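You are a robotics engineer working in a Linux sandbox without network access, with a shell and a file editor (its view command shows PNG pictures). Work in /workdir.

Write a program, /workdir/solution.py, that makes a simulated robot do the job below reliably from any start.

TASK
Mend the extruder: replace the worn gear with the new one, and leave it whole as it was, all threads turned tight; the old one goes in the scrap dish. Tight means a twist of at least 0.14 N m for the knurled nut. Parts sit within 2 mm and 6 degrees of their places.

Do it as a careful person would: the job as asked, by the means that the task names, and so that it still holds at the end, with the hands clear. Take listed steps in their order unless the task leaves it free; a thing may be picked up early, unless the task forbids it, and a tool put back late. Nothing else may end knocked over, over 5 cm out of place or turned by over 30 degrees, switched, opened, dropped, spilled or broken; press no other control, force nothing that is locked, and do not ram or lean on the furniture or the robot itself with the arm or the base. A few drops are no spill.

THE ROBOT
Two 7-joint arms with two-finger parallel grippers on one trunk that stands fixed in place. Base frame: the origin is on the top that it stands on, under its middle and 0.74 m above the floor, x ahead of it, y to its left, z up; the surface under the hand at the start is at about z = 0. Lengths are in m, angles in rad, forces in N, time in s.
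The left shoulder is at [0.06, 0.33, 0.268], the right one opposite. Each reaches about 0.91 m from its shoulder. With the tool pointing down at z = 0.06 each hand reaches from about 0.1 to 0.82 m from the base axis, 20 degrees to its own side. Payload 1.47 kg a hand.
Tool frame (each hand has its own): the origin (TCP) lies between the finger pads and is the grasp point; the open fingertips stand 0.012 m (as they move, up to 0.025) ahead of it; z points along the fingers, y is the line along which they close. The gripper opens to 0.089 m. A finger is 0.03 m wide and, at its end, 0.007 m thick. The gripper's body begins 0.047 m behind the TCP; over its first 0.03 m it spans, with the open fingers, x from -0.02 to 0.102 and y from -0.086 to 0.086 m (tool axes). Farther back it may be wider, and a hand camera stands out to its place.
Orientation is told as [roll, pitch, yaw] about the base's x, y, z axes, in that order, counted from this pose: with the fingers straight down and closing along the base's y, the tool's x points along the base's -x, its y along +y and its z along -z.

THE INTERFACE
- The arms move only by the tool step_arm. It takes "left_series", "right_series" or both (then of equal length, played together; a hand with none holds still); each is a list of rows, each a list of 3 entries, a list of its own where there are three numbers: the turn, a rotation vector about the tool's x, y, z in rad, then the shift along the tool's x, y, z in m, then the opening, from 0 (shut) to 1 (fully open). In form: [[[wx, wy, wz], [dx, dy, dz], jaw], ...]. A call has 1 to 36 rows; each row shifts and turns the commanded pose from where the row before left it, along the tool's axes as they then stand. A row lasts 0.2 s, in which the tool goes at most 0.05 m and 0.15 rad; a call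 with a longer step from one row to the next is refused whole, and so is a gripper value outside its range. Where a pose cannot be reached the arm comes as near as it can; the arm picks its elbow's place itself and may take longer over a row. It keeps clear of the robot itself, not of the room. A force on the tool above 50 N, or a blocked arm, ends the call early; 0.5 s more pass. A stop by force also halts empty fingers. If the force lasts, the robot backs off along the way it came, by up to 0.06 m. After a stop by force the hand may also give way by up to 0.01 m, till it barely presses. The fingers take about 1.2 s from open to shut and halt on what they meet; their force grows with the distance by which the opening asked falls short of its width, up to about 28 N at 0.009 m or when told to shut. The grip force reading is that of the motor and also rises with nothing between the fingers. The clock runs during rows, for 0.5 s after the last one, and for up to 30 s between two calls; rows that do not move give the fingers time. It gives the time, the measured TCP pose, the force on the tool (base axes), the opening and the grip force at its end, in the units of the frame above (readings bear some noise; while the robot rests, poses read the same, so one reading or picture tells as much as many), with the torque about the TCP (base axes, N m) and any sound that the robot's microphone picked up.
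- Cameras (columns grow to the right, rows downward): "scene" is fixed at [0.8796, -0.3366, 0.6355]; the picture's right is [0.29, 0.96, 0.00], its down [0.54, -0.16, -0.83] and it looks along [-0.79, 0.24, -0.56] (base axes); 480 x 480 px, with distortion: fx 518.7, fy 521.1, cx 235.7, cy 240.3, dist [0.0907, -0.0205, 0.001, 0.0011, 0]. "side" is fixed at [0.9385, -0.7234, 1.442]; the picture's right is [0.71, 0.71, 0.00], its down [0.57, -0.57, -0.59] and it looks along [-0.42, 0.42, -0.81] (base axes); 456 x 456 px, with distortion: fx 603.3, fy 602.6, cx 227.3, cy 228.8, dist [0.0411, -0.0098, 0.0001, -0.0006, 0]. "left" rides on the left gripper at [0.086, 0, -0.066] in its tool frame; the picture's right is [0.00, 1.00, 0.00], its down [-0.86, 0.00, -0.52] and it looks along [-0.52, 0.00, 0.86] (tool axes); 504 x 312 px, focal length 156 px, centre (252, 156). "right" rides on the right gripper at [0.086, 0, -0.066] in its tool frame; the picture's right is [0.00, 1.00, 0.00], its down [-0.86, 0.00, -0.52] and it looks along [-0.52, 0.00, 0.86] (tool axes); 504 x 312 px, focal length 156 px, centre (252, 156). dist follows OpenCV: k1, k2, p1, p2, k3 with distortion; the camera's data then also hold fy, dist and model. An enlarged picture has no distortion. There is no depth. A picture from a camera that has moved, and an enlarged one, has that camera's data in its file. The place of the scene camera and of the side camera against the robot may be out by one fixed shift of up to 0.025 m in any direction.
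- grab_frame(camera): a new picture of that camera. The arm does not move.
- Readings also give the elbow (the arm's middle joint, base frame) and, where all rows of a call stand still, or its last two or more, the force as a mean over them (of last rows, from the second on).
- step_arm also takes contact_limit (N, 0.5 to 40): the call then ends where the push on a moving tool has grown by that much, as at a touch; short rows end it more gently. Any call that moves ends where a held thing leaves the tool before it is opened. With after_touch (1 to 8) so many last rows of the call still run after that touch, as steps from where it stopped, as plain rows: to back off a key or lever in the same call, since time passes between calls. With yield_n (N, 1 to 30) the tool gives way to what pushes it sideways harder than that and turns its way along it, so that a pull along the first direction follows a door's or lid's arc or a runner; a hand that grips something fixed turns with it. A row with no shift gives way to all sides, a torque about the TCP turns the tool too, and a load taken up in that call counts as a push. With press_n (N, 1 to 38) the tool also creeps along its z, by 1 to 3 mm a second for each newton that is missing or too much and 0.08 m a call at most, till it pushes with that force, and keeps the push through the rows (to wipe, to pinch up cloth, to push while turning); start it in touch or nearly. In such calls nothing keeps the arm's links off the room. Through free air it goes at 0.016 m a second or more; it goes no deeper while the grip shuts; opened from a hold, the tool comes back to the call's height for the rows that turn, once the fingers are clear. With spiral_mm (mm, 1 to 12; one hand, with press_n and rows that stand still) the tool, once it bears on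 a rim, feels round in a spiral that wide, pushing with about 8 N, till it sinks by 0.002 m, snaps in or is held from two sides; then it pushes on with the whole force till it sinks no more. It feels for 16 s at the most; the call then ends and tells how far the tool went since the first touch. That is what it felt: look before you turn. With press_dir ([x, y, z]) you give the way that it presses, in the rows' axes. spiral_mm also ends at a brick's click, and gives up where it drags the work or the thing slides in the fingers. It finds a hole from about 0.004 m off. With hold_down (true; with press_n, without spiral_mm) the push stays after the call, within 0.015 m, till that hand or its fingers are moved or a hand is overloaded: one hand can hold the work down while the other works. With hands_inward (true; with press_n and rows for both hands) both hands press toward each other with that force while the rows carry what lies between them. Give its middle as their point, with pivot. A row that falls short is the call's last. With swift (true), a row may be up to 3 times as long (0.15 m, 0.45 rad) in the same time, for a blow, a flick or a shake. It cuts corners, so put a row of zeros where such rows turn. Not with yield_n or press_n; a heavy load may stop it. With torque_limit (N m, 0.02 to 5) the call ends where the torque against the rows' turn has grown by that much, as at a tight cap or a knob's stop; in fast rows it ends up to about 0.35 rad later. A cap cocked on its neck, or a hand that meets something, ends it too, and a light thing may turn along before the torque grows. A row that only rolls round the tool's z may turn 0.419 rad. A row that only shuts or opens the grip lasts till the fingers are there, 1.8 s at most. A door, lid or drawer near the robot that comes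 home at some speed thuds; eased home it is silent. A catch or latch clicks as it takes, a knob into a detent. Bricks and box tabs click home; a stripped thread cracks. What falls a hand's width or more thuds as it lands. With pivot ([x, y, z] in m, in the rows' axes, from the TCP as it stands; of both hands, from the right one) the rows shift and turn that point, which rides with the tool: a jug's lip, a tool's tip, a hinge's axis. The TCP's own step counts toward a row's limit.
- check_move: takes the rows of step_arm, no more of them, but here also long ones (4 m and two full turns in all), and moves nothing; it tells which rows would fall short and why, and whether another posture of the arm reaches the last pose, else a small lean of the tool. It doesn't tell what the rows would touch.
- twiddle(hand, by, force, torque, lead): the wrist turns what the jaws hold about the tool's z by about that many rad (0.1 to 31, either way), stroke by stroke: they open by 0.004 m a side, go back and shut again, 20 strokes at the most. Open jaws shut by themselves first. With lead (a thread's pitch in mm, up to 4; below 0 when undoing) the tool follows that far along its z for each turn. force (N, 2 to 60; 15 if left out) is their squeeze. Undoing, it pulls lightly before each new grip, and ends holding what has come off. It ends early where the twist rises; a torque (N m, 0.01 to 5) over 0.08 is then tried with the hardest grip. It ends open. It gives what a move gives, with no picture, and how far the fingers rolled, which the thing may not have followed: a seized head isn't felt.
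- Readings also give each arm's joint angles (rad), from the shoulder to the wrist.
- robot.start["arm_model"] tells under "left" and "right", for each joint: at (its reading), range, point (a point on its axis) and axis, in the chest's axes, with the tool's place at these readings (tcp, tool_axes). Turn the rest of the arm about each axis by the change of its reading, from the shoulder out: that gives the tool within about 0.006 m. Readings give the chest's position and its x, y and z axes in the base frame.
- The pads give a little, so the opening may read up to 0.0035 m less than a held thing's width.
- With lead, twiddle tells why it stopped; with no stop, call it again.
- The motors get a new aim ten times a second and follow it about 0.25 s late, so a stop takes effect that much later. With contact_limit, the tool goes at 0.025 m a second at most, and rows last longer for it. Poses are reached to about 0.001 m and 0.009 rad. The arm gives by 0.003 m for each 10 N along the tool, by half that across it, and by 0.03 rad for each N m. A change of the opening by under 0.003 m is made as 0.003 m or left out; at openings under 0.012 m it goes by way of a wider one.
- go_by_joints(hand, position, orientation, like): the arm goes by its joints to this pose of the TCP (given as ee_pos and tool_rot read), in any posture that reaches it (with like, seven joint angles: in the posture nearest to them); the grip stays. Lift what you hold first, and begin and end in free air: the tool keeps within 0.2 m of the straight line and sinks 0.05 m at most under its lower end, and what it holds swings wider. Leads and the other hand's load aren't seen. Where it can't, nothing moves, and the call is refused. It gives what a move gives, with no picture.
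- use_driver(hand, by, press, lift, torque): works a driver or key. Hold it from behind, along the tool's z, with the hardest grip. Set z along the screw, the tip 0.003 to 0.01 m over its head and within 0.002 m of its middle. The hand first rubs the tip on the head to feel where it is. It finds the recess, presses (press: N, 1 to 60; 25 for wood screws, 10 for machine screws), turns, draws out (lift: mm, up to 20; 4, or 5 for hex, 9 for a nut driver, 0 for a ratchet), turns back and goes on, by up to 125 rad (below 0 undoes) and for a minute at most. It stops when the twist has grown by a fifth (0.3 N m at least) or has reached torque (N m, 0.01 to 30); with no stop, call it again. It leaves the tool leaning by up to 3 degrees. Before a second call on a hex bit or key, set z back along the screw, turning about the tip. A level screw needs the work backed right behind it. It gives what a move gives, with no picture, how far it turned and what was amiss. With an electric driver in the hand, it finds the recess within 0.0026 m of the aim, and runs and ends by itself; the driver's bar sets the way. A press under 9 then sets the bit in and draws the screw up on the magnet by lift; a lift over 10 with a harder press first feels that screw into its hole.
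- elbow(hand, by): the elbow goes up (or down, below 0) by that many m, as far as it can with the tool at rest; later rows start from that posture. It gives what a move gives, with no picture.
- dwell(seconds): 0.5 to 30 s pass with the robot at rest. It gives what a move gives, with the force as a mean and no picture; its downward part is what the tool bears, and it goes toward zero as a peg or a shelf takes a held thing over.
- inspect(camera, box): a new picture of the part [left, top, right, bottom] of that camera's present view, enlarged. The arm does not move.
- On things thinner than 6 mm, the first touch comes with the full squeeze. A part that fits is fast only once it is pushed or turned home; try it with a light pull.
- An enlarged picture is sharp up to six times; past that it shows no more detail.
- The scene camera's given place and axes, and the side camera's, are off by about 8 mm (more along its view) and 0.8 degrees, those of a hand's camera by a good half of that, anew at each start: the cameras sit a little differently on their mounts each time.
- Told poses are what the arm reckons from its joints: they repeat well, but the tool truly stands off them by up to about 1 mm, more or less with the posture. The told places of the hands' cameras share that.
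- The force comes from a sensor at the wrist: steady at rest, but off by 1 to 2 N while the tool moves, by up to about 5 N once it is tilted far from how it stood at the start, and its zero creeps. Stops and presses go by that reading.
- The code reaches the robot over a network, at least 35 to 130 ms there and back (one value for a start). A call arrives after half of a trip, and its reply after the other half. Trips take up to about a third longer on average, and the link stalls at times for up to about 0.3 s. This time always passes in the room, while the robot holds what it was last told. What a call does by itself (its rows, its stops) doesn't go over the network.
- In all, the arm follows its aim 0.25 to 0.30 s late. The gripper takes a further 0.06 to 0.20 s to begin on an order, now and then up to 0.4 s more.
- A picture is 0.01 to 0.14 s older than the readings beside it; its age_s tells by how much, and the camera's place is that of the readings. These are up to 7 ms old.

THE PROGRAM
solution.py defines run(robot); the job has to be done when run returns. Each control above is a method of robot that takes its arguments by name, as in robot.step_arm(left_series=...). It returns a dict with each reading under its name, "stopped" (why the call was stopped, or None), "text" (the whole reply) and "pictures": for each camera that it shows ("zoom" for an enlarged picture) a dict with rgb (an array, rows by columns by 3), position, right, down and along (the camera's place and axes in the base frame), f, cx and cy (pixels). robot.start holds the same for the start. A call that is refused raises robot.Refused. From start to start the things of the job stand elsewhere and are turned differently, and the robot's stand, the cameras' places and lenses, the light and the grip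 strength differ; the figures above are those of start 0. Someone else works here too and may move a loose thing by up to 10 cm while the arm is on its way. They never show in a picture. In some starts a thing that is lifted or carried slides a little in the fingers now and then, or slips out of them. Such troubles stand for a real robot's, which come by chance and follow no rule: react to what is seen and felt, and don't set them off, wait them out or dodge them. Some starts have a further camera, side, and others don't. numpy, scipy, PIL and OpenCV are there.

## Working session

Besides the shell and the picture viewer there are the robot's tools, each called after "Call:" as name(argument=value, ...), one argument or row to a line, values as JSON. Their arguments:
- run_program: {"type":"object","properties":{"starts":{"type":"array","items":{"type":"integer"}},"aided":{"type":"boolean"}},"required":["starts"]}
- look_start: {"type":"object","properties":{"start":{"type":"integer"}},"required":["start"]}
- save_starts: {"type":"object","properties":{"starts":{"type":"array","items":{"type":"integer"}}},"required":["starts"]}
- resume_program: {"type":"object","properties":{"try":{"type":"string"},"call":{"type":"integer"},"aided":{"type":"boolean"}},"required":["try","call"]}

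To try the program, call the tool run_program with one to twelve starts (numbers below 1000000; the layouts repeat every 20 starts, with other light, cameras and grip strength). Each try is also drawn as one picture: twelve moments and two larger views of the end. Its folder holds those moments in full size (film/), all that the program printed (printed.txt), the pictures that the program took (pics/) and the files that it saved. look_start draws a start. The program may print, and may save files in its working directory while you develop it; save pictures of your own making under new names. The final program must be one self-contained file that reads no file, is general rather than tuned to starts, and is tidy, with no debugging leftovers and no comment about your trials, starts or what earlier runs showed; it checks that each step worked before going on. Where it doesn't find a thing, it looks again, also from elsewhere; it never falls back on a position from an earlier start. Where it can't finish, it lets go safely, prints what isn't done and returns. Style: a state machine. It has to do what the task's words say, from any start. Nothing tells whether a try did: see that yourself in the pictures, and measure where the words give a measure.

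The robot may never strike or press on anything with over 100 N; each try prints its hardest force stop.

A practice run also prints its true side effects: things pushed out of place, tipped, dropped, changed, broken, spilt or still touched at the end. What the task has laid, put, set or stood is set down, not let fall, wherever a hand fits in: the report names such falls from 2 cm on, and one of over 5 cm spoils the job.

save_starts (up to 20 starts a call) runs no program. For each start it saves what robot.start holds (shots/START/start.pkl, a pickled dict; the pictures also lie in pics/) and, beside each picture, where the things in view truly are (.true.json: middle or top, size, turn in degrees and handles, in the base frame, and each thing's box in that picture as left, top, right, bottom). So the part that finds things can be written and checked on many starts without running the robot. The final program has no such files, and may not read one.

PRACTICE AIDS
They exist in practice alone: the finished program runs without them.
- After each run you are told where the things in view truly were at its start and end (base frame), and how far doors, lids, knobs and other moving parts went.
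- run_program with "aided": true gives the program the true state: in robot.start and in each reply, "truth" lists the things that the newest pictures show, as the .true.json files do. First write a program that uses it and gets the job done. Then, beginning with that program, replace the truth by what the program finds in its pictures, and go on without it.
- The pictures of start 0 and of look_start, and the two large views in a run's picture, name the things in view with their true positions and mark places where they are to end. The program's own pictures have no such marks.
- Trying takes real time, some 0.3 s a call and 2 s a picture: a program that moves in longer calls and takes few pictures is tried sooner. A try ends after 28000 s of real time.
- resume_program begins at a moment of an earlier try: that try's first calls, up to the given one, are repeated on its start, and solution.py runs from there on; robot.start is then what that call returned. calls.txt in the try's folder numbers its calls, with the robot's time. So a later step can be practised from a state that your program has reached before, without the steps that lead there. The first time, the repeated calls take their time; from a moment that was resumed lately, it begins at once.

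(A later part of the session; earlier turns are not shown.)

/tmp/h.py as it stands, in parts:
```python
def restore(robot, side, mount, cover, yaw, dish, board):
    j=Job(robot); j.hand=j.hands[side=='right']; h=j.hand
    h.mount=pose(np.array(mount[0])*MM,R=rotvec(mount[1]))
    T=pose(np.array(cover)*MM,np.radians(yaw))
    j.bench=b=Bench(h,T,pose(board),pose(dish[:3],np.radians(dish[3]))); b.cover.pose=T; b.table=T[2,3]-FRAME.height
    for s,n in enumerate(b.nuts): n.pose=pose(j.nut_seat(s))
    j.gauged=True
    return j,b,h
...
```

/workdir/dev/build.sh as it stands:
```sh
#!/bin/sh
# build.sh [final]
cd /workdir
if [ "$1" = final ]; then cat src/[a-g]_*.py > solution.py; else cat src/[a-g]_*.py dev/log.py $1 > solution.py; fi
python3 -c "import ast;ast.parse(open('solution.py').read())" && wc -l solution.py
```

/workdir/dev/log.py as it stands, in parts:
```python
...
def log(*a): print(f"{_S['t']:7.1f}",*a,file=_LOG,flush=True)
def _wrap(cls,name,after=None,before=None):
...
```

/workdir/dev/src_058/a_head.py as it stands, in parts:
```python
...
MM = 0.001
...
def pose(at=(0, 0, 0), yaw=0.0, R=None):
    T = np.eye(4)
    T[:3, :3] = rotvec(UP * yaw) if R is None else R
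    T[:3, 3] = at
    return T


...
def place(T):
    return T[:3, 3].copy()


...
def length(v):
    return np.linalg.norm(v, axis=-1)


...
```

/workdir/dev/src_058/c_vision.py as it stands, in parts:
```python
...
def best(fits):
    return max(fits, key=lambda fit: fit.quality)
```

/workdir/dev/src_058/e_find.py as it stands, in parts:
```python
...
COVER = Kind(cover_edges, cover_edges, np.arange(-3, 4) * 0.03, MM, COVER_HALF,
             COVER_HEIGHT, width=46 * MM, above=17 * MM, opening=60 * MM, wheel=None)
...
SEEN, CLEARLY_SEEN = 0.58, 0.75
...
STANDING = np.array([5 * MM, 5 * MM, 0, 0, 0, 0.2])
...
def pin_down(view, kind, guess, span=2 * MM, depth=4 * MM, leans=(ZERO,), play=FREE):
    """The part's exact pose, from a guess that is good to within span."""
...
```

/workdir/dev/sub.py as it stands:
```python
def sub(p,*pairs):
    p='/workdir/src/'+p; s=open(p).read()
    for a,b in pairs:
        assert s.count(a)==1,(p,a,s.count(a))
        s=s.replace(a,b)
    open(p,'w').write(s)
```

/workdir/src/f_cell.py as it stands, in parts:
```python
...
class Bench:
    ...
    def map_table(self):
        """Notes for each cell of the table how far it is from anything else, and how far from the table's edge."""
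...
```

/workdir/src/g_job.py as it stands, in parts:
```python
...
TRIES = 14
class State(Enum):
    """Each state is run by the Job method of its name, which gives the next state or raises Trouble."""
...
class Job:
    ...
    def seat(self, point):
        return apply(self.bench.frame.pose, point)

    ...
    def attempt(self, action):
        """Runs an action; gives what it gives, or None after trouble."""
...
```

```bash
cd /workdir && sed -n 228,300p src/f_cell.py
```

```text
            for station in stations[:count]:
                self.hover(station, 0.2, wrist)
                if self.search_round(thing, station):
                    return
        raise Lost(f'the {thing.name} is nowhere to be seen')

    def see_from_above(self, thing):
        if has_fallen(thing.pose):
            return self.study(thing, foot(thing.kind, thing.pose))
        self.go(pointing_down(flat(place(thing.pose)) + UP * CLEAR, heading(self.grasp_for(thing))))
        return self.see(thing)

    def find(self, thing):
        """Ends with the thing the right way up and its pose freshly seen."""
        if thing.pose is None:
            self.hunt(thing, place(self.board))
        for _ in range(6):
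            before = middle(thing.kind, thing.pose)
            if not self.see_from_above(thing):
                self.hunt(thing, before)
                if length(middle(thing.kind, thing.pose) - before) > 6 * MM:
                    thing.strayed, thing.bad_yaws = True, []
                    if not has_fallen(thing.pose):
                        continue
            if not has_fallen(thing.pose):
                return
            self.tip(thing)
        raise Trouble(f'the {thing.name} is not clearly seen standing')

    def find_frame(self):
        """Measures the opened extruder, with the camera well ahead of whatever the hand holds."""
        for turn in (0, np.pi / 2, -np.pi / 2):
            yaw = self.along_frame() + turn
            self.go(pointing_down(flat(place(self.frame.pose)) + UP * CLEAR, yaw) @ pose(-0.06 * X))
            if self.see(self.frame, 6 * MM):
                return
        self.hunt(self.frame, place(self.frame.pose))
        raise Trouble('the extruder has been moved')

    def along_frame(self):
        yaws = heading(self.frame.pose) + np.array([0, np.pi])
        return yaws[abs(self.hand.wrist_for(place(self.frame.pose), yaws)).argmin()]

    def find_colour(self, colour, z, size, near):
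        """Brings the camera straight over a coloured thing and measures it from there."""
        def over(height, wrist):
            return apply(pointing_down(flat(near) + UP * height, self.hand.yaw_for(near, wrist)), -0.06 * X)
        wrists = sorted((0, 1.5, 2.3, -1.5), key=lambda wrist: self.beyond_reach(over(0.16, wrist)))
        for height, wrist in product((0.16, 0.28), wrists):
            for _ in range(3):
                self.hover(over(height, wrist), height, wrist)
                fit = patch(self.hand.look(), colour, z, size)
                if fit.quality < 0.3:
                    break
                moved, near = length(flat(place(fit.pose) - near)), place(fit.pose)
                if moved < 0.035:
                    fit = patch(self.hand.look(around(fit.pose, (0.07, 0.07))), colour, z, size)
                    if fit.quality > 0.75:
                        return fit.pose
                    break
        raise Trouble(f'no {colour} thing of the right size is to be seen')

    def map_table(self):
        """Notes for each cell of the table how far it is from anything else, and how far from the table's edge."""
        cells = (grid((X, 0.3, CELL), (Y, 0.5, CELL)) + (0.3, 0, self.table)).reshape(121, 201, 3)
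        bare = np.zeros(cells.shape[:2], bool)
        for wrist in (-1.6, 0, 1.6):
            self.hover(place(self.frame.pose), 0.24, wrist)
            view = self.hand.look()
            tone = np.log(sample(cv2.GaussianBlur(view.rgb, (0, 0), 1), view.project(cells)) + 8)
            grey = (np.ptp(tone, axis=2) < 0.35) & (tone.min(2) > np.log(50))
            tone -= np.median(tone[grey], axis=0)
            smooth = length(np.dstack(np.gradient(tone.mean(2)))) < 0.06
```

```bash
cd /workdir && cat src/b_shapes.py src/c_vision.py
```

```text
# ---------------------------------------------------------------- the parts' edges
# An edge model takes the camera's place in the part's frame and gives points with their tangents.

STUD_X, STUD_TOP, STUD_RADIUS = 37 * MM, 5 * MM, 2.5 * MM
PIN_X, PIN_TOP = 6 * MM, -11.7 * MM
COVER_HALF = np.array([46, 23]) * MM
COVER_HEIGHT = 8 * MM
NUT_HEIGHT, GEAR_HEIGHT = 13 * MM, 17 * MM
GEAR_SEAT = np.array([PIN_X, 0, -9 * MM])


def join(*edges):
    return tuple(np.concatenate(column) for column in zip(*edges))


def ring(centre, radius, count, phase=0.0):
    out = radial((np.arange(count) + phase) * TURN / count)
    return centre + radius * out, np.cross(UP, out)


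def line(a, b, step):
    a, b = np.asarray(a, float), np.asarray(b, float)
    count = max(2, round(length(b - a) / step))
    return a + np.outer((np.arange(count) + 0.5) / count, b - a), np.tile(unit(b - a), (count, 1))


def box(half, z, step, corner=1.5 * MM):
    hx, hy = half
    sides = [((hx, corner - hy, z), (hx, hy - corner, z)), ((hx - corner, hy, z), (corner - hx, hy, z))]
    return join(*(line(np.multiply(a, s), np.multiply(b, s), step)
                  for a, b in sides for s in ((1, 1, 1), (-1, -1, 1))))


def teeth(count, root, tip, stations):
    """Both flanks of every tooth; root and tip are (radius, half width)."""
    out = radial(np.arange(count) * TURN / count)
    side = np.cross(UP, out)
    return join(*((out * (root[0] + s * (tip[0] - root[0])) + sign * side * (root[1] + s * (tip[1] - root[1])),
                   unit(out * (tip[0] - root[0]) + sign * side * (tip[1] - root[1])))
                  for s in stations for sign in (1, -1)))


def rod(a, b, radius, eye, step):
    """The two outlines of a cylinder as seen from the eye."""
    a, b = np.asarray(a, float), np.asarray(b, float)
    side = radius * unit(np.cross(b - a, eye - (a + b) / 2))
    return join(line(a + side, b + side, step), line(a - side, b - side, step))


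def facing(edges, eye, least=0.5):
    """The points of a round outline on the side toward the eye."""
    keep = unit(flat(edges[0])) @ unit(eye) > least * length(flat(unit(eye))) + 0.1
    return edges[0][keep], edges[1][keep]


def lowered(edges, depth):
    return edges[0] - depth * UP, edges[1]


def cover_edges(eye):
    points, along = top = box(COVER_HALF, 0, 2 * MM)
    near = ((eye - points) * np.cross(along, UP)).sum(1) > 0.01
    windows = [ring(X * x, 9 * MM, 24) for x in (-13 * MM, 13 * MM)]
    return join(top, lowered((points[near], along[near]), COVER_HEIGHT), *windows)


class Wheel:
    """A toothed disc with a hub under it; root and tip are a tooth's (radius, half width)."""

    def __init__(self, count, root, tip, thickness, hub, height, bore):
        self.thickness, self.hub, self.height, self.bore = thickness, hub, height, bore
        self.radius = (root[0] + tip[0]) / 2
        self.rim = self.flanks = teeth(count, root, tip, (0.35, 0.65))
        if tip[1]:
            lands = [ring(0, root[0] + 0.16 * MM, count, 0.5), ring(0, tip[0] - 0.25 * MM, count)]
            self.rim, self.flanks = join(self.flanks, *lands), (np.zeros((0, 3)),) * 2
        self.ridges = join(ring(0, root[0], count, 0.5), ring(0, tip[0], count))
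        self.turns = np.arange(5) * TURN / count / 5
        self.hull = np.concatenate([ring(0, tip[0], 24)[0], ring(-UP * thickness, tip[0], 24)[0],
                                    ring(-UP * height, hub, 24)[0]])

    def rough(self, eye):
        circle = ring(0, self.radius, 44)
        return self.seen_from(eye, circle, circle, 20)

    def edges(self, eye):
        return self.seen_from(eye, self.rim, self.flanks, 40)

    def seen_from(self, eye, rim, far_rim, count):
        rise, down = unit(eye + UP * self.thickness / 2)[2], -UP * self.thickness
        bore, collar = ring(0, self.bore, count), ring(-UP * self.height, self.hub, count)
        if rise > 0.45:
            return join(rim, lowered(facing(far_rim, eye), self.thickness), bore)
        if rise < -0.45:
            return join(lowered(rim, self.thickness), facing(far_rim, eye), lowered(bore, self.height), collar)
        near = facing(rim, eye, 0)
        parts = [near, lowered(near, self.thickness), rod(ZERO, down, self.radius, eye, 1.5 * MM),
                 *(line(p, p + down, 3 * MM) for p in facing(self.ridges, eye, 0.3)[0])]
        if rise < 0.2:
            parts += [facing(collar, eye, 0), rod(down, -UP * self.height, self.hub, eye, MM)]
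        if abs(rise) > 0.2:
            parts += [lowered(bore, self.height * (rise < 0)),
                      lowered(facing(rim, eye * (-1, -1, 1), 0), self.thickness * (rise < 0))]
        return join(*parts)


NUT_SHAPE = Wheel(24, (10.37 * MM, 1.3 * MM), (11.07 * MM, 0), 10 * MM, 6.6 * MM, NUT_HEIGHT, 2.75 * MM)
GEAR_SHAPE = Wheel(34, (15.77 * MM, 1.25 * MM), (18.2 * MM, 0.25 * MM), 8 * MM, 6 * MM, GEAR_HEIGHT, 2.6 * MM)


def stud_edges(eye, at=ZERO, foot=0.5 * MM):
    """A stud that stands at that point of the cover's top, from the height foot upward."""
    return join(rod(at + foot * UP, at + (STUD_TOP - 0.8 * MM) * UP, STUD_RADIUS, eye, 0.5 * MM),
                ring(at + STUD_TOP * UP, 1.7 * MM, 12))


def frame_edges(eye):
    """The opened extruder. Its origin is where the middle of the cover's top belongs."""
    tubes = [rod((a * MM, 8.5 * MM, -23 * MM), (b * MM, 8.5 * MM, -23 * MM), 2 * MM, eye, 2 * MM)
             for a, b in ((-52, -7), (19, 52))]
    studs = [stud_edges(eye, X * x, -7 * MM) for x in (-STUD_X, STUD_X)]
    return join(*studs, *tubes,
                ring(np.array([6, 13.5, -19.7]) * MM, 5.5 * MM, 24),
                ring(np.array([PIN_X, 0, PIN_TOP]), 1.7 * MM, 16),
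                box((45 * MM, 22.5 * MM), -26.5 * MM, 4 * MM))


# ---------------------------------------------------------------- fitting edges to pictures

def sample(image, uv, how=cv2.INTER_LINEAR):
    uv = uv.astype(np.float32)
    return cv2.remap(image, uv[..., 0], uv[..., 1], how)


class View:
    """A picture with its camera; mount is the correction of the camera's told pose."""

    def __init__(self, picture, mount=np.eye(4)):
        self.rgb = picture['rgb'].astype(np.float32)
        self.tone = np.sqrt(self.rgb + 10) / 12
        self.size = np.array(self.rgb.shape[1::-1])
        self.f = picture['f']
        self.centre = np.array([picture['cx'], picture['cy']]) - 0.5
        u, _, v = np.linalg.svd(np.stack([picture['right'], picture['down'], picture['along']], 1))
        self.told = pose(picture['position'], R=u @ v)
        self.flows = {}
        self.correct(mount)

    def correct(self, mount):
        camera = self.told @ mount
        self.axes, self.eye = camera[:3, :3], place(camera)

    def project(self, points):
        q = (points - self.eye) @ self.axes
        return self.centre + self.f * q[..., :2] / np.maximum(q[..., 2:], MM)

    def ray(self, uv):
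        q = (np.asarray(uv) - self.centre) / self.f
        return np.concatenate([q, np.ones_like(q[..., :1])], -1) @ self.axes.T

    def onto(self, uv, z):
        ray = self.ray(uv)
        return self.eye + ray * (z - self.eye[2]) / np.minimum(ray[..., 2:], -1e-3)

    def scale(self, point):
        """Pixels to the metre at that point."""
        return self.f / max((point - self.eye) @ self.axes[:, 2], MM)

    def flow(self, blur):
        """The direction of the edges as a double-angle vector, near length 1 on a clear edge."""
        blur = round(blur * 2) / 2
        if blur not in self.flows:
            smooth = cv2.GaussianBlur(self.tone, (0, 0), blur)
            gx, gy = (cv2.Sobel(smooth, -1, *order, scale=1 / 8) for order in ((1, 0), (0, 1)))
            xx, yy, xy = (gx * gx).sum(2), (gy * gy).sum(2), (gx * gy).sum(2)
            self.flows[blur] = np.dstack([xx - yy, 2 * xy]) / (xx + yy + (0.02 / blur) ** 2)[..., None]
        return self.flows[blur]

    def outline(self, model, T):
        """The model's points in the room, their pixels and their normals in the picture."""
        points, along = model(apply(inverse(T), self.eye))
        points, along = apply(T, points), along @ T[:3, :3].T
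        uv = self.project(points)
        return points, uv, unit((self.project(points + 0.1 * MM * along) - uv)[:, ::-1] * (1, -1))

    def match(self, model, T, reach):
        """Looks across each of the model's edges, reach pixels either way, for an edge that runs alike."""
        points, uv, normal = self.outline(model, T)
        steps = np.arange(-reach - 2.5, reach + 2.6, 0.5)
        profile = sample(self.tone, uv[:, None] + steps[:, None] * normal[:, None], cv2.INTER_CUBIC)
        slope = length(ndimage.gaussian_filter1d(profile, 1.2, axis=1, order=1, mode='nearest'))[:, 4:-4]
        steps = steps[5:-5]
        peaks = slope[:, 1:-1] * (slope[:, 1:-1] >= np.maximum(slope[:, :-2], slope[:, 2:]))
        k, i = (peaks * np.exp(-0.5 * (steps / reach) ** 2)).argmax(1), np.arange(len(uv))
        a, b, c = slope[i, k], slope[i, k + 1], slope[i, k + 2]
        found = uv + normal * (steps[k] + 0.25 * (a - c) / np.minimum(a - 2 * b + c, -1e-6))[:, None]
        alike = (sample(self.flow(1), found[None])[0] * doubled(normal)).sum(1) > 0.1
        ok = (peaks[i, k] > 0.006) & alike & ((uv > 3) & (uv < self.size - 4)).all(1)
        return Match(self, apply(inverse(T), points[ok]), found[ok], normal[ok], len(uv))


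class Match(namedtuple('Match', 'view points found normal sought')):
    def misfit(self, T):
        """The misfit in pixels, its slope with a shift of each point, and the points in the room."""
        view, points = self.view, apply(T, self.points)
        uv = view.project(points)
        inward = -(self.normal * (uv - view.centre)).sum(1) / view.f
        depth = (points - view.eye) @ view.axes[:, 2]
        slope = np.c_[self.normal, inward] @ view.axes.T * (view.f / depth)[:, None]
        return ((uv - self.found) * self.normal).sum(1), slope, points


Fit = namedtuple('Fit', 'quality pose')


def doubled(normal):
    return np.stack([normal[:, 0] ** 2 - normal[:, 1] ** 2, 2 * normal[:, 0] * normal[:, 1]], 1)


def nudged(T, step):
    """Shifts a pose and turns it about its own origin."""
    return pose(place(T) + step[:3], R=rotvec(step[3:]) @ T[:3, :3])


def solve(slopes, misfit, tolerance, stiffness=0.0, strain=0.0):
    """One robust least-squares step, held back by springs of that stiffness."""
    weighted = slopes.T / (1 + (misfit / tolerance) ** 2)
    springs = np.eye(slopes.shape[1]) * stiffness
    return -np.linalg.solve(weighted @ slopes + springs, weighted @ misfit + stiffness * strain)


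def quality(views, model, T):
    """The share of the model's edges that the pictures show just there."""
    matches = [view.match(model, T, 1.5) for view in views]
    return sum((abs(m.misfit(T)[0]) < 0.8).sum() for m in matches) / sum(m.sought for m in matches)


def refine(views, model, T, play, axes=np.eye(3), reaches=(4, 2.5, 1.5)):
    """Fits a pose to the edges near it; play says how far it may shift along and turn about the axes."""
    basis = np.kron(np.eye(2), axes) * play
    moved = np.zeros(6)
    for reach in reaches:
        matches = [view.match(model, T, reach) for view in views]
        for _ in range(3):
            misfit, slope, points = join(*(m.misfit(T) for m in matches))
            slopes = np.c_[slope, np.cross(points - place(T), slope)] @ basis
            step = solve(slopes, misfit, reach / 3, 2.0, moved)
            T, moved = nudged(T, basis @ step), moved + step
    return Fit(quality(views, model, T), T)


def search(views, model, guesses, shifts, step, keep=3):
    """Tries every guess at every shift; gives the best poses that differ."""
    flows = [view.flow(max(1, 0.5 * step * view.scale(place(guesses[0])))) for view in views]
    found = []
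    for T in guesses:
        score = np.zeros(len(shifts))
        for view, flow in zip(views, flows):
            points, _, normal = view.outline(model, T)
            score += (sample(flow, view.project(points + shifts[:, None])) * doubled(normal)).sum(2).mean(1)
        for _ in range(keep):
            top = score.argmax()
            found.append(Fit(score[top] / len(views), pose(shifts[top]) @ T))
            score[length(shifts - shifts[top]) < 3 * step] = -np.inf
    return sorted(found, key=lambda fit: -fit.quality)[:keep]


def grid(*spans):
    """All sums of steps along (direction, half range, step)."""
    shifts = np.zeros((1, 3))
    for direction, half, step in spans:
        count = round(half / step)
        shifts = (shifts[:, None] + np.outer(np.arange(-count, count + 1) * step, direction)).reshape(-1, 3)
    return shifts


def best(fits):
    return max(fits, key=lambda fit: fit.quality)
```

```bash
cd /workdir && cat src/e_find.py; cat dev/log.py; cat dev/x_res.py dev/x_80.py
```

```text
# ---------------------------------------------------------------- finding parts in pictures

Kind = namedtuple('Kind', 'edges rough turns step half height width above opening wheel')
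NUT = Kind(NUT_SHAPE.edges, NUT_SHAPE.rough, NUT_SHAPE.turns, 0.5 * MM, np.array([11, 11]) * MM,
           NUT_HEIGHT, width=22 * MM, above=15 * MM, opening=34 * MM, wheel=NUT_SHAPE)
GEAR = Kind(GEAR_SHAPE.edges, GEAR_SHAPE.rough, GEAR_SHAPE.turns, 0.5 * MM, np.array([18, 18]) * MM,
            GEAR_HEIGHT, width=34.3 * MM, above=18 * MM, opening=46 * MM, wheel=GEAR_SHAPE)
COVER = Kind(cover_edges, cover_edges, np.arange(-3, 4) * 0.03, MM, COVER_HALF,
             COVER_HEIGHT, width=46 * MM, above=17 * MM, opening=60 * MM, wheel=None)
FRAME = Kind(frame_edges, frame_edges, np.arange(-3, 4) * 0.03, MM, np.array([53, 23]) * MM,
             83.7 * MM, width=None, above=None, opening=None, wheel=None)

SEEN, CLEARLY_SEEN = 0.58, 0.75
FREE = np.array([5 * MM] * 3 + [0.2] * 3)
STANDING = np.array([5 * MM, 5 * MM, 0, 0, 0, 0.2])
DISH_SIZE, DISH_RIM = 75 * MM, 25 * MM
LEANING = np.radians(38)
TILTS = ((np.pi, 1), (LEANING, 12), (0.33, 6), (1.1, 18), (np.pi / 2, 24), (2.04, 18), (2.45, 12), (2.8, 6))


def middle(kind, T):
    """The middle of a nut's or gear's disc, or of another part's top."""
    return apply(T, -UP * kind.wheel.thickness / 2) if kind.wheel else place(T)


def foot(kind, T):
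    """The point under the part's middle at the height of its lowest point."""
    lowest = apply(T, kind.wheel.hull)[:, 2].min() if kind.wheel else T[2, 3] - kind.height
    return flat(middle(kind, T)) + UP * lowest


def crown(kind, T):
    """The point over the part's middle at the height of its highest point."""
    highest = apply(T, kind.wheel.hull)[:, 2].max() if kind.wheel else T[2, 3]
    return flat(middle(kind, T)) + UP * highest


def standing(kind, T, at):
    """The pose shifted so that the part rests on that point."""
    return pose(at - foot(kind, T)) @ T


def rests(kind, at, tilts=TILTS):
    """The ways in which a part can lie at that point; tilts are angles, each with its number of directions."""
    if kind.wheel:
        turns = [ZERO, *np.concatenate([ring(0, angle, count)[0] for angle, count in tilts])]
    else:
        turns = np.outer(np.arange(0, TURN if kind is FRAME else np.pi, 0.15), UP)
    return [standing(kind, pose(R=rotvec(turn)), at) for turn in turns]


def has_fallen(T):
    return tilt(T) > LEANING + 0.2


def pin_down(view, kind, guess, span=2 * MM, depth=4 * MM, leans=(ZERO,), play=FREE):
    """The part's exact pose, from a guess that is good to within span."""
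    guesses = [nudged(guess, np.r_[0, 0, 0, lean]) @ pose(yaw=turn) for lean in leans for turn in kind.turns]
    shifts = grid((view.axes[:, 0], span, kind.step), (view.axes[:, 1], span, kind.step),
                  (unit(place(guess) - view.eye), depth, 4 * kind.step))
    if not play[2]:
        shifts = grid((X, span, kind.step), (Y, span, kind.step))
    return best(refine([view], kind.edges, fit.pose, play, reaches=(3, 2, 1.5))
                for fit in search([view], kind.edges, guesses, shifts, kind.step))


def detect(view, kind, guesses, span, depth=4 * MM):
    """The part's exact pose, from rough guesses at how and where it lies, the likeliest first."""
    step = 1.5 * MM
    shifts = grid((X, span, step), (Y, span, step))
    rough = search([view], kind.rough, guesses, shifts, step, keep=4)
    plain = search([view], kind.rough, guesses[:1], shifts, step, keep=2) if len(guesses) > 1 else []
    fit = best(pin_down(view, kind, guess.pose, depth=depth) for guess in rough + plain)
    if fit.quality < CLEARLY_SEEN:
        leans = grid((X, 0.12, 0.12), (Y, 0.12, 0.12))
        fit = best([fit] + [pin_down(view, kind, guess.pose, 1.5 * MM, depth, leans) for guess in rough[:2]])
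    return fit


def either_way_up(view, kind, fit):
    """The better of a nut's or gear's fit and the one with its hub on the disc's other face."""
    if not kind.wheel:
        return fit
    other = pin_down(view, kind, fit.pose @ pose(-UP * kind.wheel.thickness, R=rotvec(X * np.pi)), MM, 0)
    return other if other.quality > fit.quality + 0.02 else fit


def triangulate(views, kind, at):
    """The pose of a nut or gear that lies any way up at about that point; one of the views may miss it."""
    step, fits = 1.5 * MM, []
    shifts = grid((X, 0.015, step), (Y, 0.015, step), (UP, 9 * MM, 3 * MM)) + UP * 9 * MM
    for tilts in TILTS:
        for guess in search(views, kind.rough, rests(kind, at, [tilts]), shifts, step, keep=2):
            T = best(refine(views, kind.edges, guess.pose @ pose(yaw=turn), FREE) for turn in kind.turns).pose
            fits.append(Fit(np.median([pin_down(view, kind, T).quality for view in views]), T))
    return best(fits)


def lumps(view, near, radius):
    """The places round a point where edges crowd within that radius and hardly any lie about it."""
    step = 2 * MM
    cells = (grid((X, 0.1, step), (Y, 0.1, step)) + near).reshape(101, 101, 3)
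    out = length(cells[20:-20, 20:-20] - near) / radius
    inner, outer = out < 1.1, (out > 1.5) & (out < 2.1)
    busy = length(sample(view.flow(1), view.project(cells)))
    score = cv2.filter2D(busy, -1, inner / inner.sum() - 1.5 * outer / outer.sum())
    peaks = (score == ndimage.maximum_filter(score, 15)) & (score > 0.33)
    return cells[peaks][np.argsort(-score[peaks])]


def colour_masks(view):
    """Where the picture is the cover's red, the dish's green and the board's blue."""
    rgb = cv2.GaussianBlur(view.rgb, (0, 0), 0.8) + 8
    greyish = rgb[(rgb.max(2) < 1.35 * rgb.min(2)) & (rgb.min(2) > 50) & (rgb.max(2) < 250)]
    cast = np.median(greyish / greyish.mean(1, keepdims=True), axis=0) if len(greyish) else 1
    r, g, b = np.moveaxis(rgb / cast, 2, 0)
    return {'red': (r > 1.6 * g) & (g - b < 0.2 * (r - g)),
            'green': (g > 1.18 * r) & (g > 1.18 * b),
            'blue': (b > 1.25 * r) & (b > 1.08 * g)}


def patch(view, colour, z, size):
    """The patch of that colour, at height z, that is most like a rectangle of that size."""
    fits = [Fit(0, None)]
    mask = colour_masks(view)[colour].astype(np.uint8)
    for contour in cv2.findContours(mask, cv2.RETR_EXTERNAL, cv2.CHAIN_APPROX_NONE)[0]:
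        if len(contour) < 12:
            continue
        centre, sides, angle = cv2.minAreaRect(view.onto(contour[:, 0], z)[:, :2].astype(np.float32))
        ratios = (np.sort(sides)[::-1] + MM) / size
        if np.hypot(*centre) < 0.75 and centre[0] > 0.05:
            yaw = np.radians(angle + 90 * (sides[1] > sides[0]))
            fits.append(Fit(np.minimum(ratios, 1 / ratios).prod(), pose((*centre, z), yaw)))
    return best(fits)


def sight(views, colour, z, size):
    """The rough pose of a coloured thing from the view that shows it best, or None."""
    fit = best(patch(view, colour, z, size) for view in views)
    return fit.pose if fit.quality > 0.5 else None


def is_warm(view, kind, T):
    """Whether the part's top is red or tan rather than white or grey."""
    points = apply(T, ring(-UP * 3 * MM, 0.75, 24)[0] * (*kind.half, 1))
    r, _, b = np.median(sample(view.rgb, view.project(points)[None])[0], axis=0)
    return r > 1.4 * b


def calibrate(views, fits):
    """The camera's mount and the cover's pose that explain all views, with the misfit left in pixels."""
    mount, T = np.eye(4), fits[0].pose
    matches = [view.match(cover_edges, fit.pose, 1.5) for view, fit in zip(views, fits)]
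    for tolerance in (100, 100, 10, 2, 1, 1):
        rows = []
        for m in matches:
            m.view.correct(mount)
            misfit, slope, points = m.misfit(T)
            axes, eye = m.view.axes, m.view.eye
            rows.append((np.c_[slope, np.cross(points - place(T), slope),
                               -slope @ axes, -np.cross(points - eye, slope) @ axes], misfit))
        slopes, misfit = join(*rows)
        step = solve(slopes, misfit, tolerance, 1.0)
        T, mount = nudged(T, step[:6]), mount @ nudged(np.eye(4), step[6:])
    return mount, T, max(np.median(abs(misfit)) for _, misfit in rows)


# ======================= development logging (not part of the final program)
import pickle, time, functools, traceback, os
np.set_printoptions(precision=4,suppress=True,linewidth=200)
_LOG=open('log.txt','w'); _S={'t':0,'n':0,'ex':1,'job':None,'fmax':0}
os.makedirs('v',exist_ok=True)
def ps(T): return f"{np.round(place(T)*1000,2)} yaw {np.degrees(heading(T)):.1f} tilt {np.round(np.degrees(T[:2,2]),1)}"
def log(*a): print(f"{_S['t']:7.1f}",*a,file=_LOG,flush=True)
def _wrap(cls,name,after=None,before=None):
    f=getattr(cls,name) if isinstance(cls,type) else cls[name]
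    @functools.wraps(f)
    def g(*a,**k):
        if before: before(*a,**k)
        r=f(*a,**k)
        if after: after(r,*a,**k)
        return r
    if isinstance(cls,type): setattr(cls,name,g)
    else: cls[name]=g
def _read(r,h,reply):
    _S['t']=reply['clock']; e=reply[h.side+'_elbow']; _S['ex']=min(_S['ex'],e[0]); h.q=np.array(reply[h.side+'_joint angles']); h.text=reply['text']
    extra=[l for l in reply['text'].split('\n') if l and not l.startswith(('left','right','chest','clock','stopped'))]
    log('     .',h.side[0],np.round(place(h.tool)*1000,1),f'y{heading(h.tool):.2f} wr{h.wrist:.2f} q3 {h.q[2]:.2f} ex{e[0]:.2f} F',h.force,'Tz',reply[h.side+'_wrist_torque'][2],'w',h.width,(h.stopped or '').split('; the commanded')[0].replace('the force on the tool changed by as much as was asked','FORCE')[:130],str(extra)[:200] if extra else '')
_wrap(Hand,'read',_read)
def _look(v,h,*a):
    _S['n']+=1; v.n=_S['n']; _S['v']=v
    cv2.imwrite(f"v/{v.n:04d}.png",v.rgb[:,:,::-1].astype(np.uint8))
    pickle.dump(dict(f=v.f,cx=v.centre[0]+.5,cy=v.centre[1]+.5,position=place(v.told),right=v.told[:3,0],down=v.told[:3,1],along=v.told[:3,2],mount=h.mount),open(f"v/{v.n:04d}.pkl",'wb'))
_wrap(Hand,'look',_look)
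def _kn(k): return 'NUT' if k is NUT else 'GEAR' if k is GEAR else 'COVER' if k is COVER else 'FRAME'
_wrap(Bench,'accept',lambda r,b,t,v,f: log('   accept',t.name,f'v{v.n}',r,f'q{f.quality:.2f}',ps(f.pose)))
_wrap(Bench,'measure_grip',lambda r,b: log('   grip',b.held.name,f"v{_S['n']}",r,f"q{_S['q']:.2f}",ps(FLIP@b.grip),'| at',np.round(place(b.hand.tool@b.grip)*1000,2)))
def _pd(r,v,k,*a,**kw): _S['q']=r.quality
_wrap(globals(),'pin_down',_pd)
_wrap(globals(),'detect',lambda r,v,k,*a,**kw: log('   detect',_kn(k),f'v{v.n}',f'q{r.quality:.2f}',ps(r.pose)))
_wrap(globals(),'calibrate',lambda r,V,F: log('   calibrated',np.round(place(r[0])*1000,2),turn_of(r[0]),ps(r[1]),f'misfit {r[2]:.2f}'))
_wrap(globals(),'patch',lambda r,v,c,*a: log('   patch',c,f"v{getattr(v,'n',0)}",f'q{r.quality:.2f}',ps(r.pose) if r.pose is not None else ''))
_wrap(Bench,'free_spot',lambda r,b,t: log('   spot',t.name,r))
_wrap(Bench,'map_table',lambda r,b: cv2.imwrite(f"room{_S['n']}.png",np.clip(b.room[1]*2500+60*(b.room[1]>0),0,255).astype(np.uint8)))
_wrap(Bench,'aim',None,lambda b,at,yaw: log('  AIM',np.round(at*1000,2)))
_wrap(Bench,'thread_on',lambda r,b,seat,*a,**k: log('  caught at',round(b.height_over(seat)*1000,2)),lambda b,seat,*a,**k: log('  THREAD_ON',np.round(seat*1000,2)))
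_wrap(Bench,'push_home',lambda r,b,seat,*a,**k: log('  home at',round(b.height_over(seat)*1000,2)))
_wrap(Bench,'hunt',None,lambda b,t,near: log('  HUNT',t.name,near))
_wrap(Hand,'free_turn',lambda r,h,w: abs(r-(w-h.wrist))>.01 and log('   LIMITED',w,r))
_wrap(Hand,'unwind',lambda r,h: r and log('   UNWOUND',h.joints))
_wrap(Job,'takes_thread',lambda r,j: log('   takes',r),lambda j: log('   touch at',round(j.bench.height_over(j.nut_seat(j.stud))*1000,2)))
_wrap(Job,'find_stud',lambda r,j: log('   stud',np.round(r*1000,2),'by cover',np.round(j.nut_seat(j.stud)*1000,2)))
def _scr(r,j):
    v=_S['v']; inside=apply(j.bench.dish,grid((X,0.03,2*MM),(Y,0.03,2*MM))); r_,g,b=sample(v.rgb,v.project(inside)[None])[0].T
    log('   scrapped',r,f'v{v.n}',round(np.mean((r_>g)&(r_>1.4*b)),3))
_wrap(Job,'is_scrapped',_scr)
def _before(j,action):
    log('STATE',action.__name__,j.stud,'min elbow x',_S['ex'])
    hs=j.hands; rb=j.robot
    try:
        j.robot=None
        for h in hs: h.robot=None
        pickle.dump((j,action.__name__),open(f"state_{_S['t']:07.1f}_{action.__name__}.pkl",'wb'))
    finally:
        j.robot=rb
        for h in hs: h.robot=rb
_attempt=Job.attempt
def _attempt2(j,action):
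    log('STATE',action.__name__,j.stud,'min elbow x',_S['ex'])
    @functools.wraps(action)
    def a():
        try: return action()
        except Exception as e: log('TROUBLE',action.__name__,repr(e)); raise
    return _attempt(j,a)
Job.attempt=_attempt2
_wrap(globals(),'mean_pose',lambda r,P: log('   camera',np.round(place(r)*1000,2),np.round(np.std([place(T) for T in P],0)*1000,2)))
NOMINAL=pose((0.0863, 0, -0.0655), R=rotvec(Y * -0.5443) @ rotvec(UP * TURN / 4))

def restore(robot, side, mount, cover, yaw, dish, board):
    j=Job(robot); j.hand=j.hands[side=='right']; h=j.hand
    h.mount=pose(np.array(mount[0])*MM,R=rotvec(mount[1]))
    T=pose(np.array(cover)*MM,np.radians(yaw))
    j.bench=b=Bench(h,T,pose(board),pose(dish[:3],np.radians(dish[3]))); b.cover.pose=T; b.table=T[2,3]-FRAME.height
    for s,n in enumerate(b.nuts): n.pose=pose(j.nut_seat(s))
    j.gauged=True
    return j,b,h
def r29(robot):
    return restore(robot,'right',([-2.3,2.53,-6.28],[-0.0035,0.0033,-0.0018]),[343.3,-124,83.01],105,(0.302,0.133,0.025,97),(0.393,0.165,0))
_wrap(Bench,'free_lanes',lambda r,b,t: log('   lanes',len(r),r[:2]))
_wrap(Bench,'tip',lambda r,b,t: log('  TIPPED',ps(t.pose)),lambda b,t: log('  TIP',ps(t.pose)))
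def run(robot):
    j,b,h=restore(robot,'left',([-2.29,5.95,-4.92],[-0.0011,0.0054,0.0018]),[269.2,-150.7,83.2],109.7,(0.33,0.079,0.025,46),(0.419,0.106,0))
    b.map_table()
    nut=b.nuts[1]; nut.pose=pose((0.42,-0.135,0.013))
    for i in range(5):
        try:
            b.pick(nut); print('picked',ps(FLIP@b.grip)); b.park(nut); print('parked',ps(nut.pose)); break
        except Trouble as e:
            print('trouble',e); log('TROUBLE',e); b.recover()
```

```bash
cd /workdir && diff dev/src_058/g_job.py src/g_job.py; cat dev/sub.py; cat dev/sh dev/tr dev/lg; ls runs | tail -30
```

```text
191,199c191,199
<     def find_stud(self):
<         """Measures the stud that is due from two sides, past the nut in the hand; gives the nut's seat."""
<         bench, hand = self.bench, self.hand
<         views, over = [], flat(self.nut_seat(self.stud)) + UP * CLEAR
<         for first in (True, False):
<             yaw = hand.yaw_for(over, 0.4) if first else heading(hand.tool) + hand.free_turn(WRIST_LIMIT - 0.2)
<             bench.go(pointing_down(over, yaw) @ pose(-0.015 * X))
<             views.append(hand.look(around(bench.frame.pose, COVER_HALF + 5 * MM, 0, NUT_HEIGHT)))
<         cover = best(pin_down(view, COVER, bench.cover.pose, 6 * MM, play=STANDING) for view in views)
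---
>     def look_at_stud(self, yaw):
>         """A picture of the cover that shows the stud that is due, even past a nut in the hand."""
>         self.bench.go(pointing_down(flat(self.nut_seat(self.stud)) + UP * CLEAR, yaw) @ pose(-0.015 * X))
>         return self.hand.look(around(self.bench.frame.pose, COVER_HALF + 5 * MM, 0, NUT_HEIGHT))
> 
>     def find_stud(self, views):
>         """Measures the stud from two sides, the newer view last; gives the nut's seat."""
>         bench = self.bench
>         cover = pin_down(views[-1], COVER, bench.cover.pose, 6 * MM, play=STANDING)
224,232c224,230
<         if bench.held is not nut:
<             bench.find(nut)
<             if self.nut_height() is not None:
<                 return State.TIGHTEN_NUT
<         bench.pick(nut)
<         seat = self.find_stud()
<         self.check_grip(0.1, 3 * MM)
<         bench.thread_on(seat, heading(hand.tool), 5.4 * MM, further=1, holds=self.takes_thread)
<         bench.release(9 * MM)
---
>         first = self.look_at_stud(hand.yaw_for(self.nut_seat(self.stud), 0.4))
>         yaw = heading(hand.tool) + hand.free_turn(WRIST_LIMIT - 0.2)
>         if bench.pick(nut, unless=lambda: self.nut_height() is not None):
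>             seat = self.find_stud([first, self.look_at_stud(yaw)])
>             self.check_grip(0.1, 5 * MM)
>             bench.thread_on(seat, yaw, 5.4 * MM, further=1, holds=self.takes_thread)
>             bench.release(9 * MM)
def sub(p,*pairs):
    p='/workdir/src/'+p; s=open(p).read()
    for a,b in pairs:
        assert s.count(a)==1,(p,a,s.count(a))
        s=s.replace(a,b)
    open(p,'w').write(s)
#!/bin/sh
# sh run t0 t1 : compact log
awk -v a=$2 -v b=$3 '$1>=a && $1<=b' /workdir/runs/$1/log.txt | sed 's/  */ /g; s/ min elbow.*//; s/stopped in row/r/; s/q3 [-0-9.]* //; s/Tz [-0-9.]* //; s/ex[-0-9.]* //; s/(.* hand)://' | cut -c1-${4:-125}
#!/bin/sh
# tr run before [nth]  : log lines before each trouble
grep -B$2 TROUBLE /workdir/runs/$1/log.txt | sed 's/  */ /g; s/q3 [-0-9.]* //; s/stopped in row/r/; s/(.* hand)://; s/Tz [-0-9.]* //' | cut -c1-140
#!/bin/sh
# lg run t0 t1
awk -v a=$2 -v b=$3 '$1>=a && $1<=b' /workdir/runs/$1/log.txt | sed 's/  */ /g' | cut -c1-${4:-150}
051_start76
051_start77
052_start70
053_start78
053_start79
053_start80
053_start81
053_start82
053_start83
053_start84
053_start85
053_start86
053_start87
053_start88
053_start90
055_start86
056_start86
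057_start80
058_start100
058_start106
058_start89
058_start91
058_start92
058_start93
058_start94
058_start95
058_start96
058_start97
058_start98
058_start99
```

```bash
cd /workdir && python3 - <<'E'
import sys; sys.path.insert(0,'dev')
from sub import sub
sub('g_job.py',('''        """Measures the stud from two sides, the newer view last; gives the nut's seat."""
        bench = self.bench
        cover = pin_down(views[-1], COVER, bench.cover.pose, 6 * MM, play=STANDING)
        if cover.quality < SEEN - 0.1:
''','''        """Measures the stud in views from two sides; gives the nut's seat."""
        bench = self.bench
        fits = [pin_down(view, COVER, bench.cover.pose, 6 * MM, play=STANDING) for view in views]
        cover = best(fits)
        if cover.quality < SEEN - 0.1 or length(place(fits[0].pose) - place(fits[1].pose)) > 2 * MM:
'''))
E
sed -i "s/_wrap(Job,'find_stud',lambda r,j: /_wrap(Job,'find_stud',lambda r,j,*a: /" dev/log.py
cat >> dev/log.py <<'E'
_wrap(Bench,'carry',None,lambda b,g: log('  CARRY',b.held.name,np.round(place(b.hand.tool)*1000),'->',np.round(place(g)*1000)))
_wrap(Bench,'fly',None,lambda b,g: b.held is not None and log('  FLY',b.held.name))
_wrap(Hand,'follow',None,lambda h,P,**k: len(P)>4 and not k and log('     z',[int(T[2,3]*1000) for T in P]))
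E
dev/build.sh; grep -n "STATE\|TROUBLE" runs/058_start98/log.txt | cut -c1-150 | head -60; sed -n 1,3p runs/058_start98/calls.txt; awk '$2>=570 && $2<=600' runs/058_start98/calls.txt | head -30
```

```text
1763 solution.py
3:    0.0 STATE survey 0 min elbow x 0.0761
17:    3.2 STATE calibrate 0 min elbow x 0.07
44:   44.0 STATE undo_nut 0 min elbow x 0.07
112:  161.1 STATE park_nut 0 min elbow x 0.07
121:  179.3 STATE undo_nut 1 min elbow x 0.07
190:  292.6 STATE park_nut 1 min elbow x 0.07
199:  306.3 STATE park_cover 0 min elbow x 0.07
221:  336.0 STATE scrap_gear 0 min elbow x 0.07
245:  380.6 STATE scrap_gear 0 min elbow x 0.051
251:  386.3 STATE fit_gear 0 min elbow x 0.051
302:  441.8 STATE fit_cover 0 min elbow x 0.051
320:  465.8 TROUBLE fit_cover Trouble('stopped in row 8 (left hand): the held thing left the tool; the commanded pose is now the measured one')
321:  465.8 STATE recover 0 min elbow x 0.051
325:  469.7 STATE fit_cover 0 min elbow x 0.051
366:  508.4 STATE start_nut 0 min elbow x 0.051
394:  553.8 TROUBLE start_nut Trouble('the nut did not lie well in the fingers')
395:  553.8 STATE recover 0 min elbow x 0.051
398:  558.7 STATE start_nut 0 min elbow x 0.051
414:  575.5 TROUBLE start_nut Trouble('stopped in row 1 (left hand): the held thing left the tool; the commanded pose is now the measured one')
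415:  575.5 STATE recover 0 min elbow x 0.051
418:  578.0 STATE start_nut 0 min elbow x 0.051
452:  681.1 TROUBLE start_nut Trouble('the nut lay hemmed in')
453:  681.1 STATE recover 0 min elbow x 0.051
456:  686.2 STATE start_nut 0 min elbow x 0.051
478:  746.4 TROUBLE start_nut Trouble('the hand cannot reach the place')
479:  746.4 STATE recover 0 min elbow x 0.051
482:  748.5 STATE start_nut 0 min elbow x 0.051
493:  788.8 TROUBLE start_nut Trouble('the nut lay hemmed in')
494:  788.8 STATE recover 0 min elbow x 0.051
497:  793.7 STATE start_nut 0 min elbow x 0.051
519:  852.1 TROUBLE start_nut Trouble('the hand cannot reach the place')
520:  852.1 STATE recover 0 min elbow x 0.051
523:  854.2 STATE start_nut 0 min elbow x 0.051
534:  894.5 TROUBLE start_nut Trouble('the nut lay hemmed in')
535:  894.5 STATE recover 0 min elbow x 0.051
538:  899.5 STATE start_nut 0 min elbow x 0.051
565:  976.1 TROUBLE start_nut Trouble('the hand cannot reach the place')
566:  976.1 STATE recover 0 min elbow x 0.051
569:  978.0 STATE start_nut 0 min elbow x 0.051
580: 1013.8 TROUBLE start_nut Trouble('the nut lay hemmed in')
581: 1013.8 STATE recover 0 min elbow x 0.051
584: 1018.7 STATE start_nut 0 min elbow x 0.051
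611: 1095.0 TROUBLE start_nut Trouble('the hand cannot reach the place')
612: 1095.0 STATE recover 0 min elbow x 0.051
615: 1097.4 STATE start_nut 0 min elbow x 0.051
626: 1134.7 TROUBLE start_nut Trouble('the nut lay hemmed in')
627: 1134.7 STATE recover 0 min elbow x 0.051
630: 1139.6 STATE start_nut 0 min elbow x 0.051
651: 1197.2 TROUBLE start_nut Trouble('the hand cannot reach the place')
652: 1197.2 STATE recover 0 min elbow x 0.051
655: 1199.2 STATE start_nut 0 min elbow x 0.051
666: 1236.7 TROUBLE start_nut Trouble('the nut lay hemmed in')
667: 1236.7 STATE recover 0 min elbow x 0.051
670: 1241.2 STATE start_nut 0 min elbow x 0.051
680: 1267.8 TROUBLE start_nut Trouble('the hand cannot reach the place')
681: 1267.8 STATE recover 0 min elbow x 0.051
684: 1269.9 STATE let_go 0 min elbow x 0.051
685: 1269.9 STATE withdraw 0 min elbow x 0.051
1 0.1 s grab_frame
2 0.2 s grab_frame
3 0.4 s grab_frame
405 570.3 s step_arm
406 571.5 s step_arm
407 573.6 s step_arm
408 573.7 s inspect
409 575.0 s step_arm
410 575.5 s step_arm
411 576.9 s step_arm
412 578.0 s step_arm
413 578.9 s step_arm
414 579.0 s inspect
415 584.0 s step_arm
416 584.1 s inspect
417 587.9 s step_arm
418 588.0 s inspect
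419 591.7 s step_arm
420 591.8 s inspect
421 595.5 s step_arm
422 595.6 s inspect
```

```bash
cd /workdir && grep -n "calibrated\|spot\|patch green\|accept nut\|accept cover\|accept extr" runs/058_start98/log.txt | awk -F: '$1<455' | cut -c1-170 | tail -42
```

```text
159:  241.2    accept nut v37 True q0.90 [ 351.   -175.22   97.7 ] yaw 31.2 tilt [0.3 0.1]
165:  251.2    accept nut v38 True q0.91 [ 350.83 -175.14   98.34] yaw 38.9 tilt [0.3 0.1]
171:  261.5    accept nut v39 True q0.89 [ 350.98 -174.56   98.9 ] yaw 47.3 tilt [0.2 0.2]
177:  271.4    accept nut v40 True q0.89 [ 350.56 -174.53   99.59] yaw 55.4 tilt [0.4 0.2]
183:  277.7    accept nut v41 True q0.95 [ 350.87 -175.18   99.16] yaw 58.3 tilt [0. 0.]
191:  292.6    spot nut [ 0.37   -0.09   -0.0016]
198:  306.3    accept nut v44 True q0.94 [369.31 -90.71  11.27] yaw -87.1 tilt [0.5 0.1]
202:  311.4    accept cover v45 True q0.89 [ 348.61 -212.03   81.62] yaw 85.7 tilt [ 0.1 -0.2]
207:  317.0    accept cover v46 True q0.90 [ 348.35 -212.15   81.92] yaw 85.6 tilt [ 0.2 -0.4]
212:  322.1    spot cover [ 0.39    0.05   -0.0016]
220:  336.0    accept cover v49 True q0.94 [390.02  49.27   5.76] yaw 145.4 tilt [ 0.4 -0.6]
236:  356.8    patch green v54 q0.93 [257.98  45.73  23.43] yaw 51.5 tilt [0. 0.]
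237:  356.8    patch green v55 q0.93 [258.19  45.05  23.43] yaw 51.6 tilt [0. 0.]
248:  386.3    patch green v58 q0.94 [258.56  45.54  23.43] yaw 142.1 tilt [0. 0.]
249:  386.3    patch green v59 q0.94 [258.46  45.29  23.43] yaw 141.6 tilt [0. 0.]
281:  426.8    accept extruder v76 True q0.79 [ 348.13 -211.65   82.6 ] yaw 85.6 tilt [0. 0.]
300:  441.8    accept extruder v81 True q0.56 [ 348.22 -211.13   82.6 ] yaw 85.6 tilt [0. 0.]
304:  444.5    accept cover v83 True q0.99 [389.38  49.93   5.41] yaw 145.4 tilt [ 0.8 -0.4]
309:  453.0    accept cover v84 True q0.85 [390.74  49.19   6.27] yaw 145.4 tilt [ 0.4 -0.3]
316:  462.0    accept extruder v86 True q0.51 [ 348.4  -207.82   82.6 ] yaw 85.7 tilt [0. 0.]
318:  462.0    spot cover [ 0.39    0.05   -0.0016]
328:  470.8    accept cover v88 False q0.22 [403.56  53.14 128.81] yaw 140.5 tilt [-5.2  8.1]
332:  472.7    accept cover v90 True q0.92 [399.49  60.91   5.13] yaw 163.2 tilt [ 0.6 -1.5]
334:  476.8    accept cover v91 True q0.99 [399.86  60.25   5.75] yaw 163.3 tilt [ 0.8 -0.2]
339:  485.7    accept cover v92 True q0.86 [400.39  59.72   6.18] yaw 163.1 tilt [ 0.4 -0.2]
346:  494.9    accept extruder v94 True q0.63 [ 348.37 -211.32   82.6 ] yaw 85.7 tilt [0. 0.]
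365:  508.4    accept cover v100 True q0.93 [ 349.   -212.27   82.79] yaw 85.7 tilt [ 0.  -0.1]
369:  512.2    accept nut v101 True q0.96 [ 260.11 -119.83   11.05] yaw 101.8 tilt [-0.5  0.2]
371:  513.2    accept nut v102 True q0.96 [ 260.53 -119.92   10.52] yaw 101.9 tilt [-0.9  0.3]
376:  522.0    accept nut v103 True q1.00 [ 259.35 -119.64   11.43] yaw 101.9 tilt [-0.2  0.2]
386:  536.1    spot nut [ 0.26   -0.12   -0.0016]
393:  553.8    accept nut v109 True q0.98 [ 260.23 -120.79   10.96] yaw 96.9 tilt [-0.3  0.2]
400:  559.6    accept nut v110 True q0.95 [ 260.65 -120.84   10.8 ] yaw 96.8 tilt [-0.3  0.4]
402:  560.7    accept nut v111 True q0.96 [ 260.59 -121.11   10.74] yaw 96.9 tilt [-0.5  0.4]
407:  569.1    accept nut v112 True q1.00 [ 259.6  -120.4    11.24] yaw 96.8 tilt [-0.2  0.2]
421:  578.9    accept nut v114 False q0.19 [ 251.23 -116.46  129.87] yaw 109.5 tilt [0.1 3.6]
427:  595.5    accept nut v117 False q0.41 [ 337.37 -197.13   18.63] yaw 28.3 tilt [ -1.1 -51.6]
432:  611.4    accept nut v122 False q0.45 [ 352.75 -182.7    55.99] yaw 10.6 tilt [-1.2  4.3]
435:  611.4    accept nut v124 False q0.42 [ 330.49 -246.37   21.3 ] yaw 6.7 tilt [19.8 28.3]
437:  611.4    accept nut v125 False q0.42 [ 345.62 -249.15   84.33] yaw -0.3 tilt [  0.2 -13.8]
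441:  631.6    accept nut v127 False q0.37 [ 342.04 -186.78   59.89] yaw 11.2 tilt [16.8 -4.6]
445:  650.4    accept nut v130 True q0.68 [ 279.83 -316.04    9.69] yaw -129.9 tilt [-4.7 57.1]
```

```bash
cd /workdir && cat >> dev/x_res.py <<'E'
def go_on(j,state):
    self=j; tries=Counter()
    try:
        while state is not State.DONE and tries[state, self.stud] < TRIES:
            tries[state, self.stud] += 1
            following = self.attempt(getattr(self, state.name.lower()))
            if following is None and self.bench is not None:
                self.attempt(self.bench.recover)
            state = following or state
    except Lost as lost:
        print(lost)
    self.attempt(self.let_go); self.attempt(self.withdraw); print(state)
E
cat > dev/x_98.py <<'E'
def run(robot):
    j,b,h=restore(robot,'left',([-0.44,-6.5,-5.5],[-0.0107,-0.009,0.0107]),[349.0,-212.3,82.6],85.7,(0.258,0.046,0.0234,51.6),(0.39,0.1,0))
    b.table=-0.0016
    b.map_table(); j.mended=True
    b.nuts[0].pose=pose((0.28,-0.30,0.013)); b.nuts[0].strayed=True
    b.nuts[1].pose=pose((0.3693,-0.0907,0.0113))
    go_on(j,State.START_NUT)
E
cat dev/x_res.py dev/x_98.py > /tmp/h.py; dev/build.sh /tmp/h.py
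```

```text
1793 solution.py
```

Call:
resume_program(
  try="058_start98",
  call=412,
)

```text
start 98: the program ran to its end; ended at 1359 s after 425 calls; force stops 0; side effects: none; picture: runs/059_start98/film.png
truly, at the start (base frame, m): extruder middle [0.349, -0.217, 0.045], turned 86.0 degrees; new gear middle [0.324, -0.033, 0.015], turned -85.0 degrees; extruder cover middle [0.349, -0.213, 0.08], turned 86.0 degrees; knurled nut middle [0.346, -0.25, 0.09], turned 86.0 degrees; knurled nut middle [0.352, -0.176, 0.09], turned 86.0 degrees; worn gear middle [0.35, -0.207, 0.067], turned 86.0 degrees; scrap dish top [0.258, 0.046, 0.01], turned -38.0 degrees; scrap dish middle [0.258, 0.046, 0.017], turned 142.0 degrees; parts board middle [0.23, -0.007, 0.009], turned 97.0 degrees
truly, at the end (base frame, m): extruder middle [0.347, -0.212, 0.045], turned 83.0 degrees; new gear middle [0.348, -0.202, 0.067], turned -122.0 degrees; extruder cover middle [0.348, -0.207, 0.08], turned 83.0 degrees; knurled nut middle [0.342, -0.244, 0.09], turned 44.0 degrees; knurled nut middle [0.352, -0.171, 0.09], turned -12.0 degrees; worn gear middle [0.259, 0.046, 0.019], turned 86.0 degrees; scrap dish top [0.259, 0.046, 0.01], turned -38.0 degrees; scrap dish middle [0.259, 0.046, 0.017], turned 142.0 degrees; parts board middle [0.23, -0.008, 0.009], turned 97.0 degrees
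start_nut: the nut lay hemmed in
start_nut: stopped in row 4 (left hand): the held thing left the tool; the commanded pose is now the measured one
start_nut: a finger met something beside the nut
start_nut: the nut lay hemmed in
State.DONE
```

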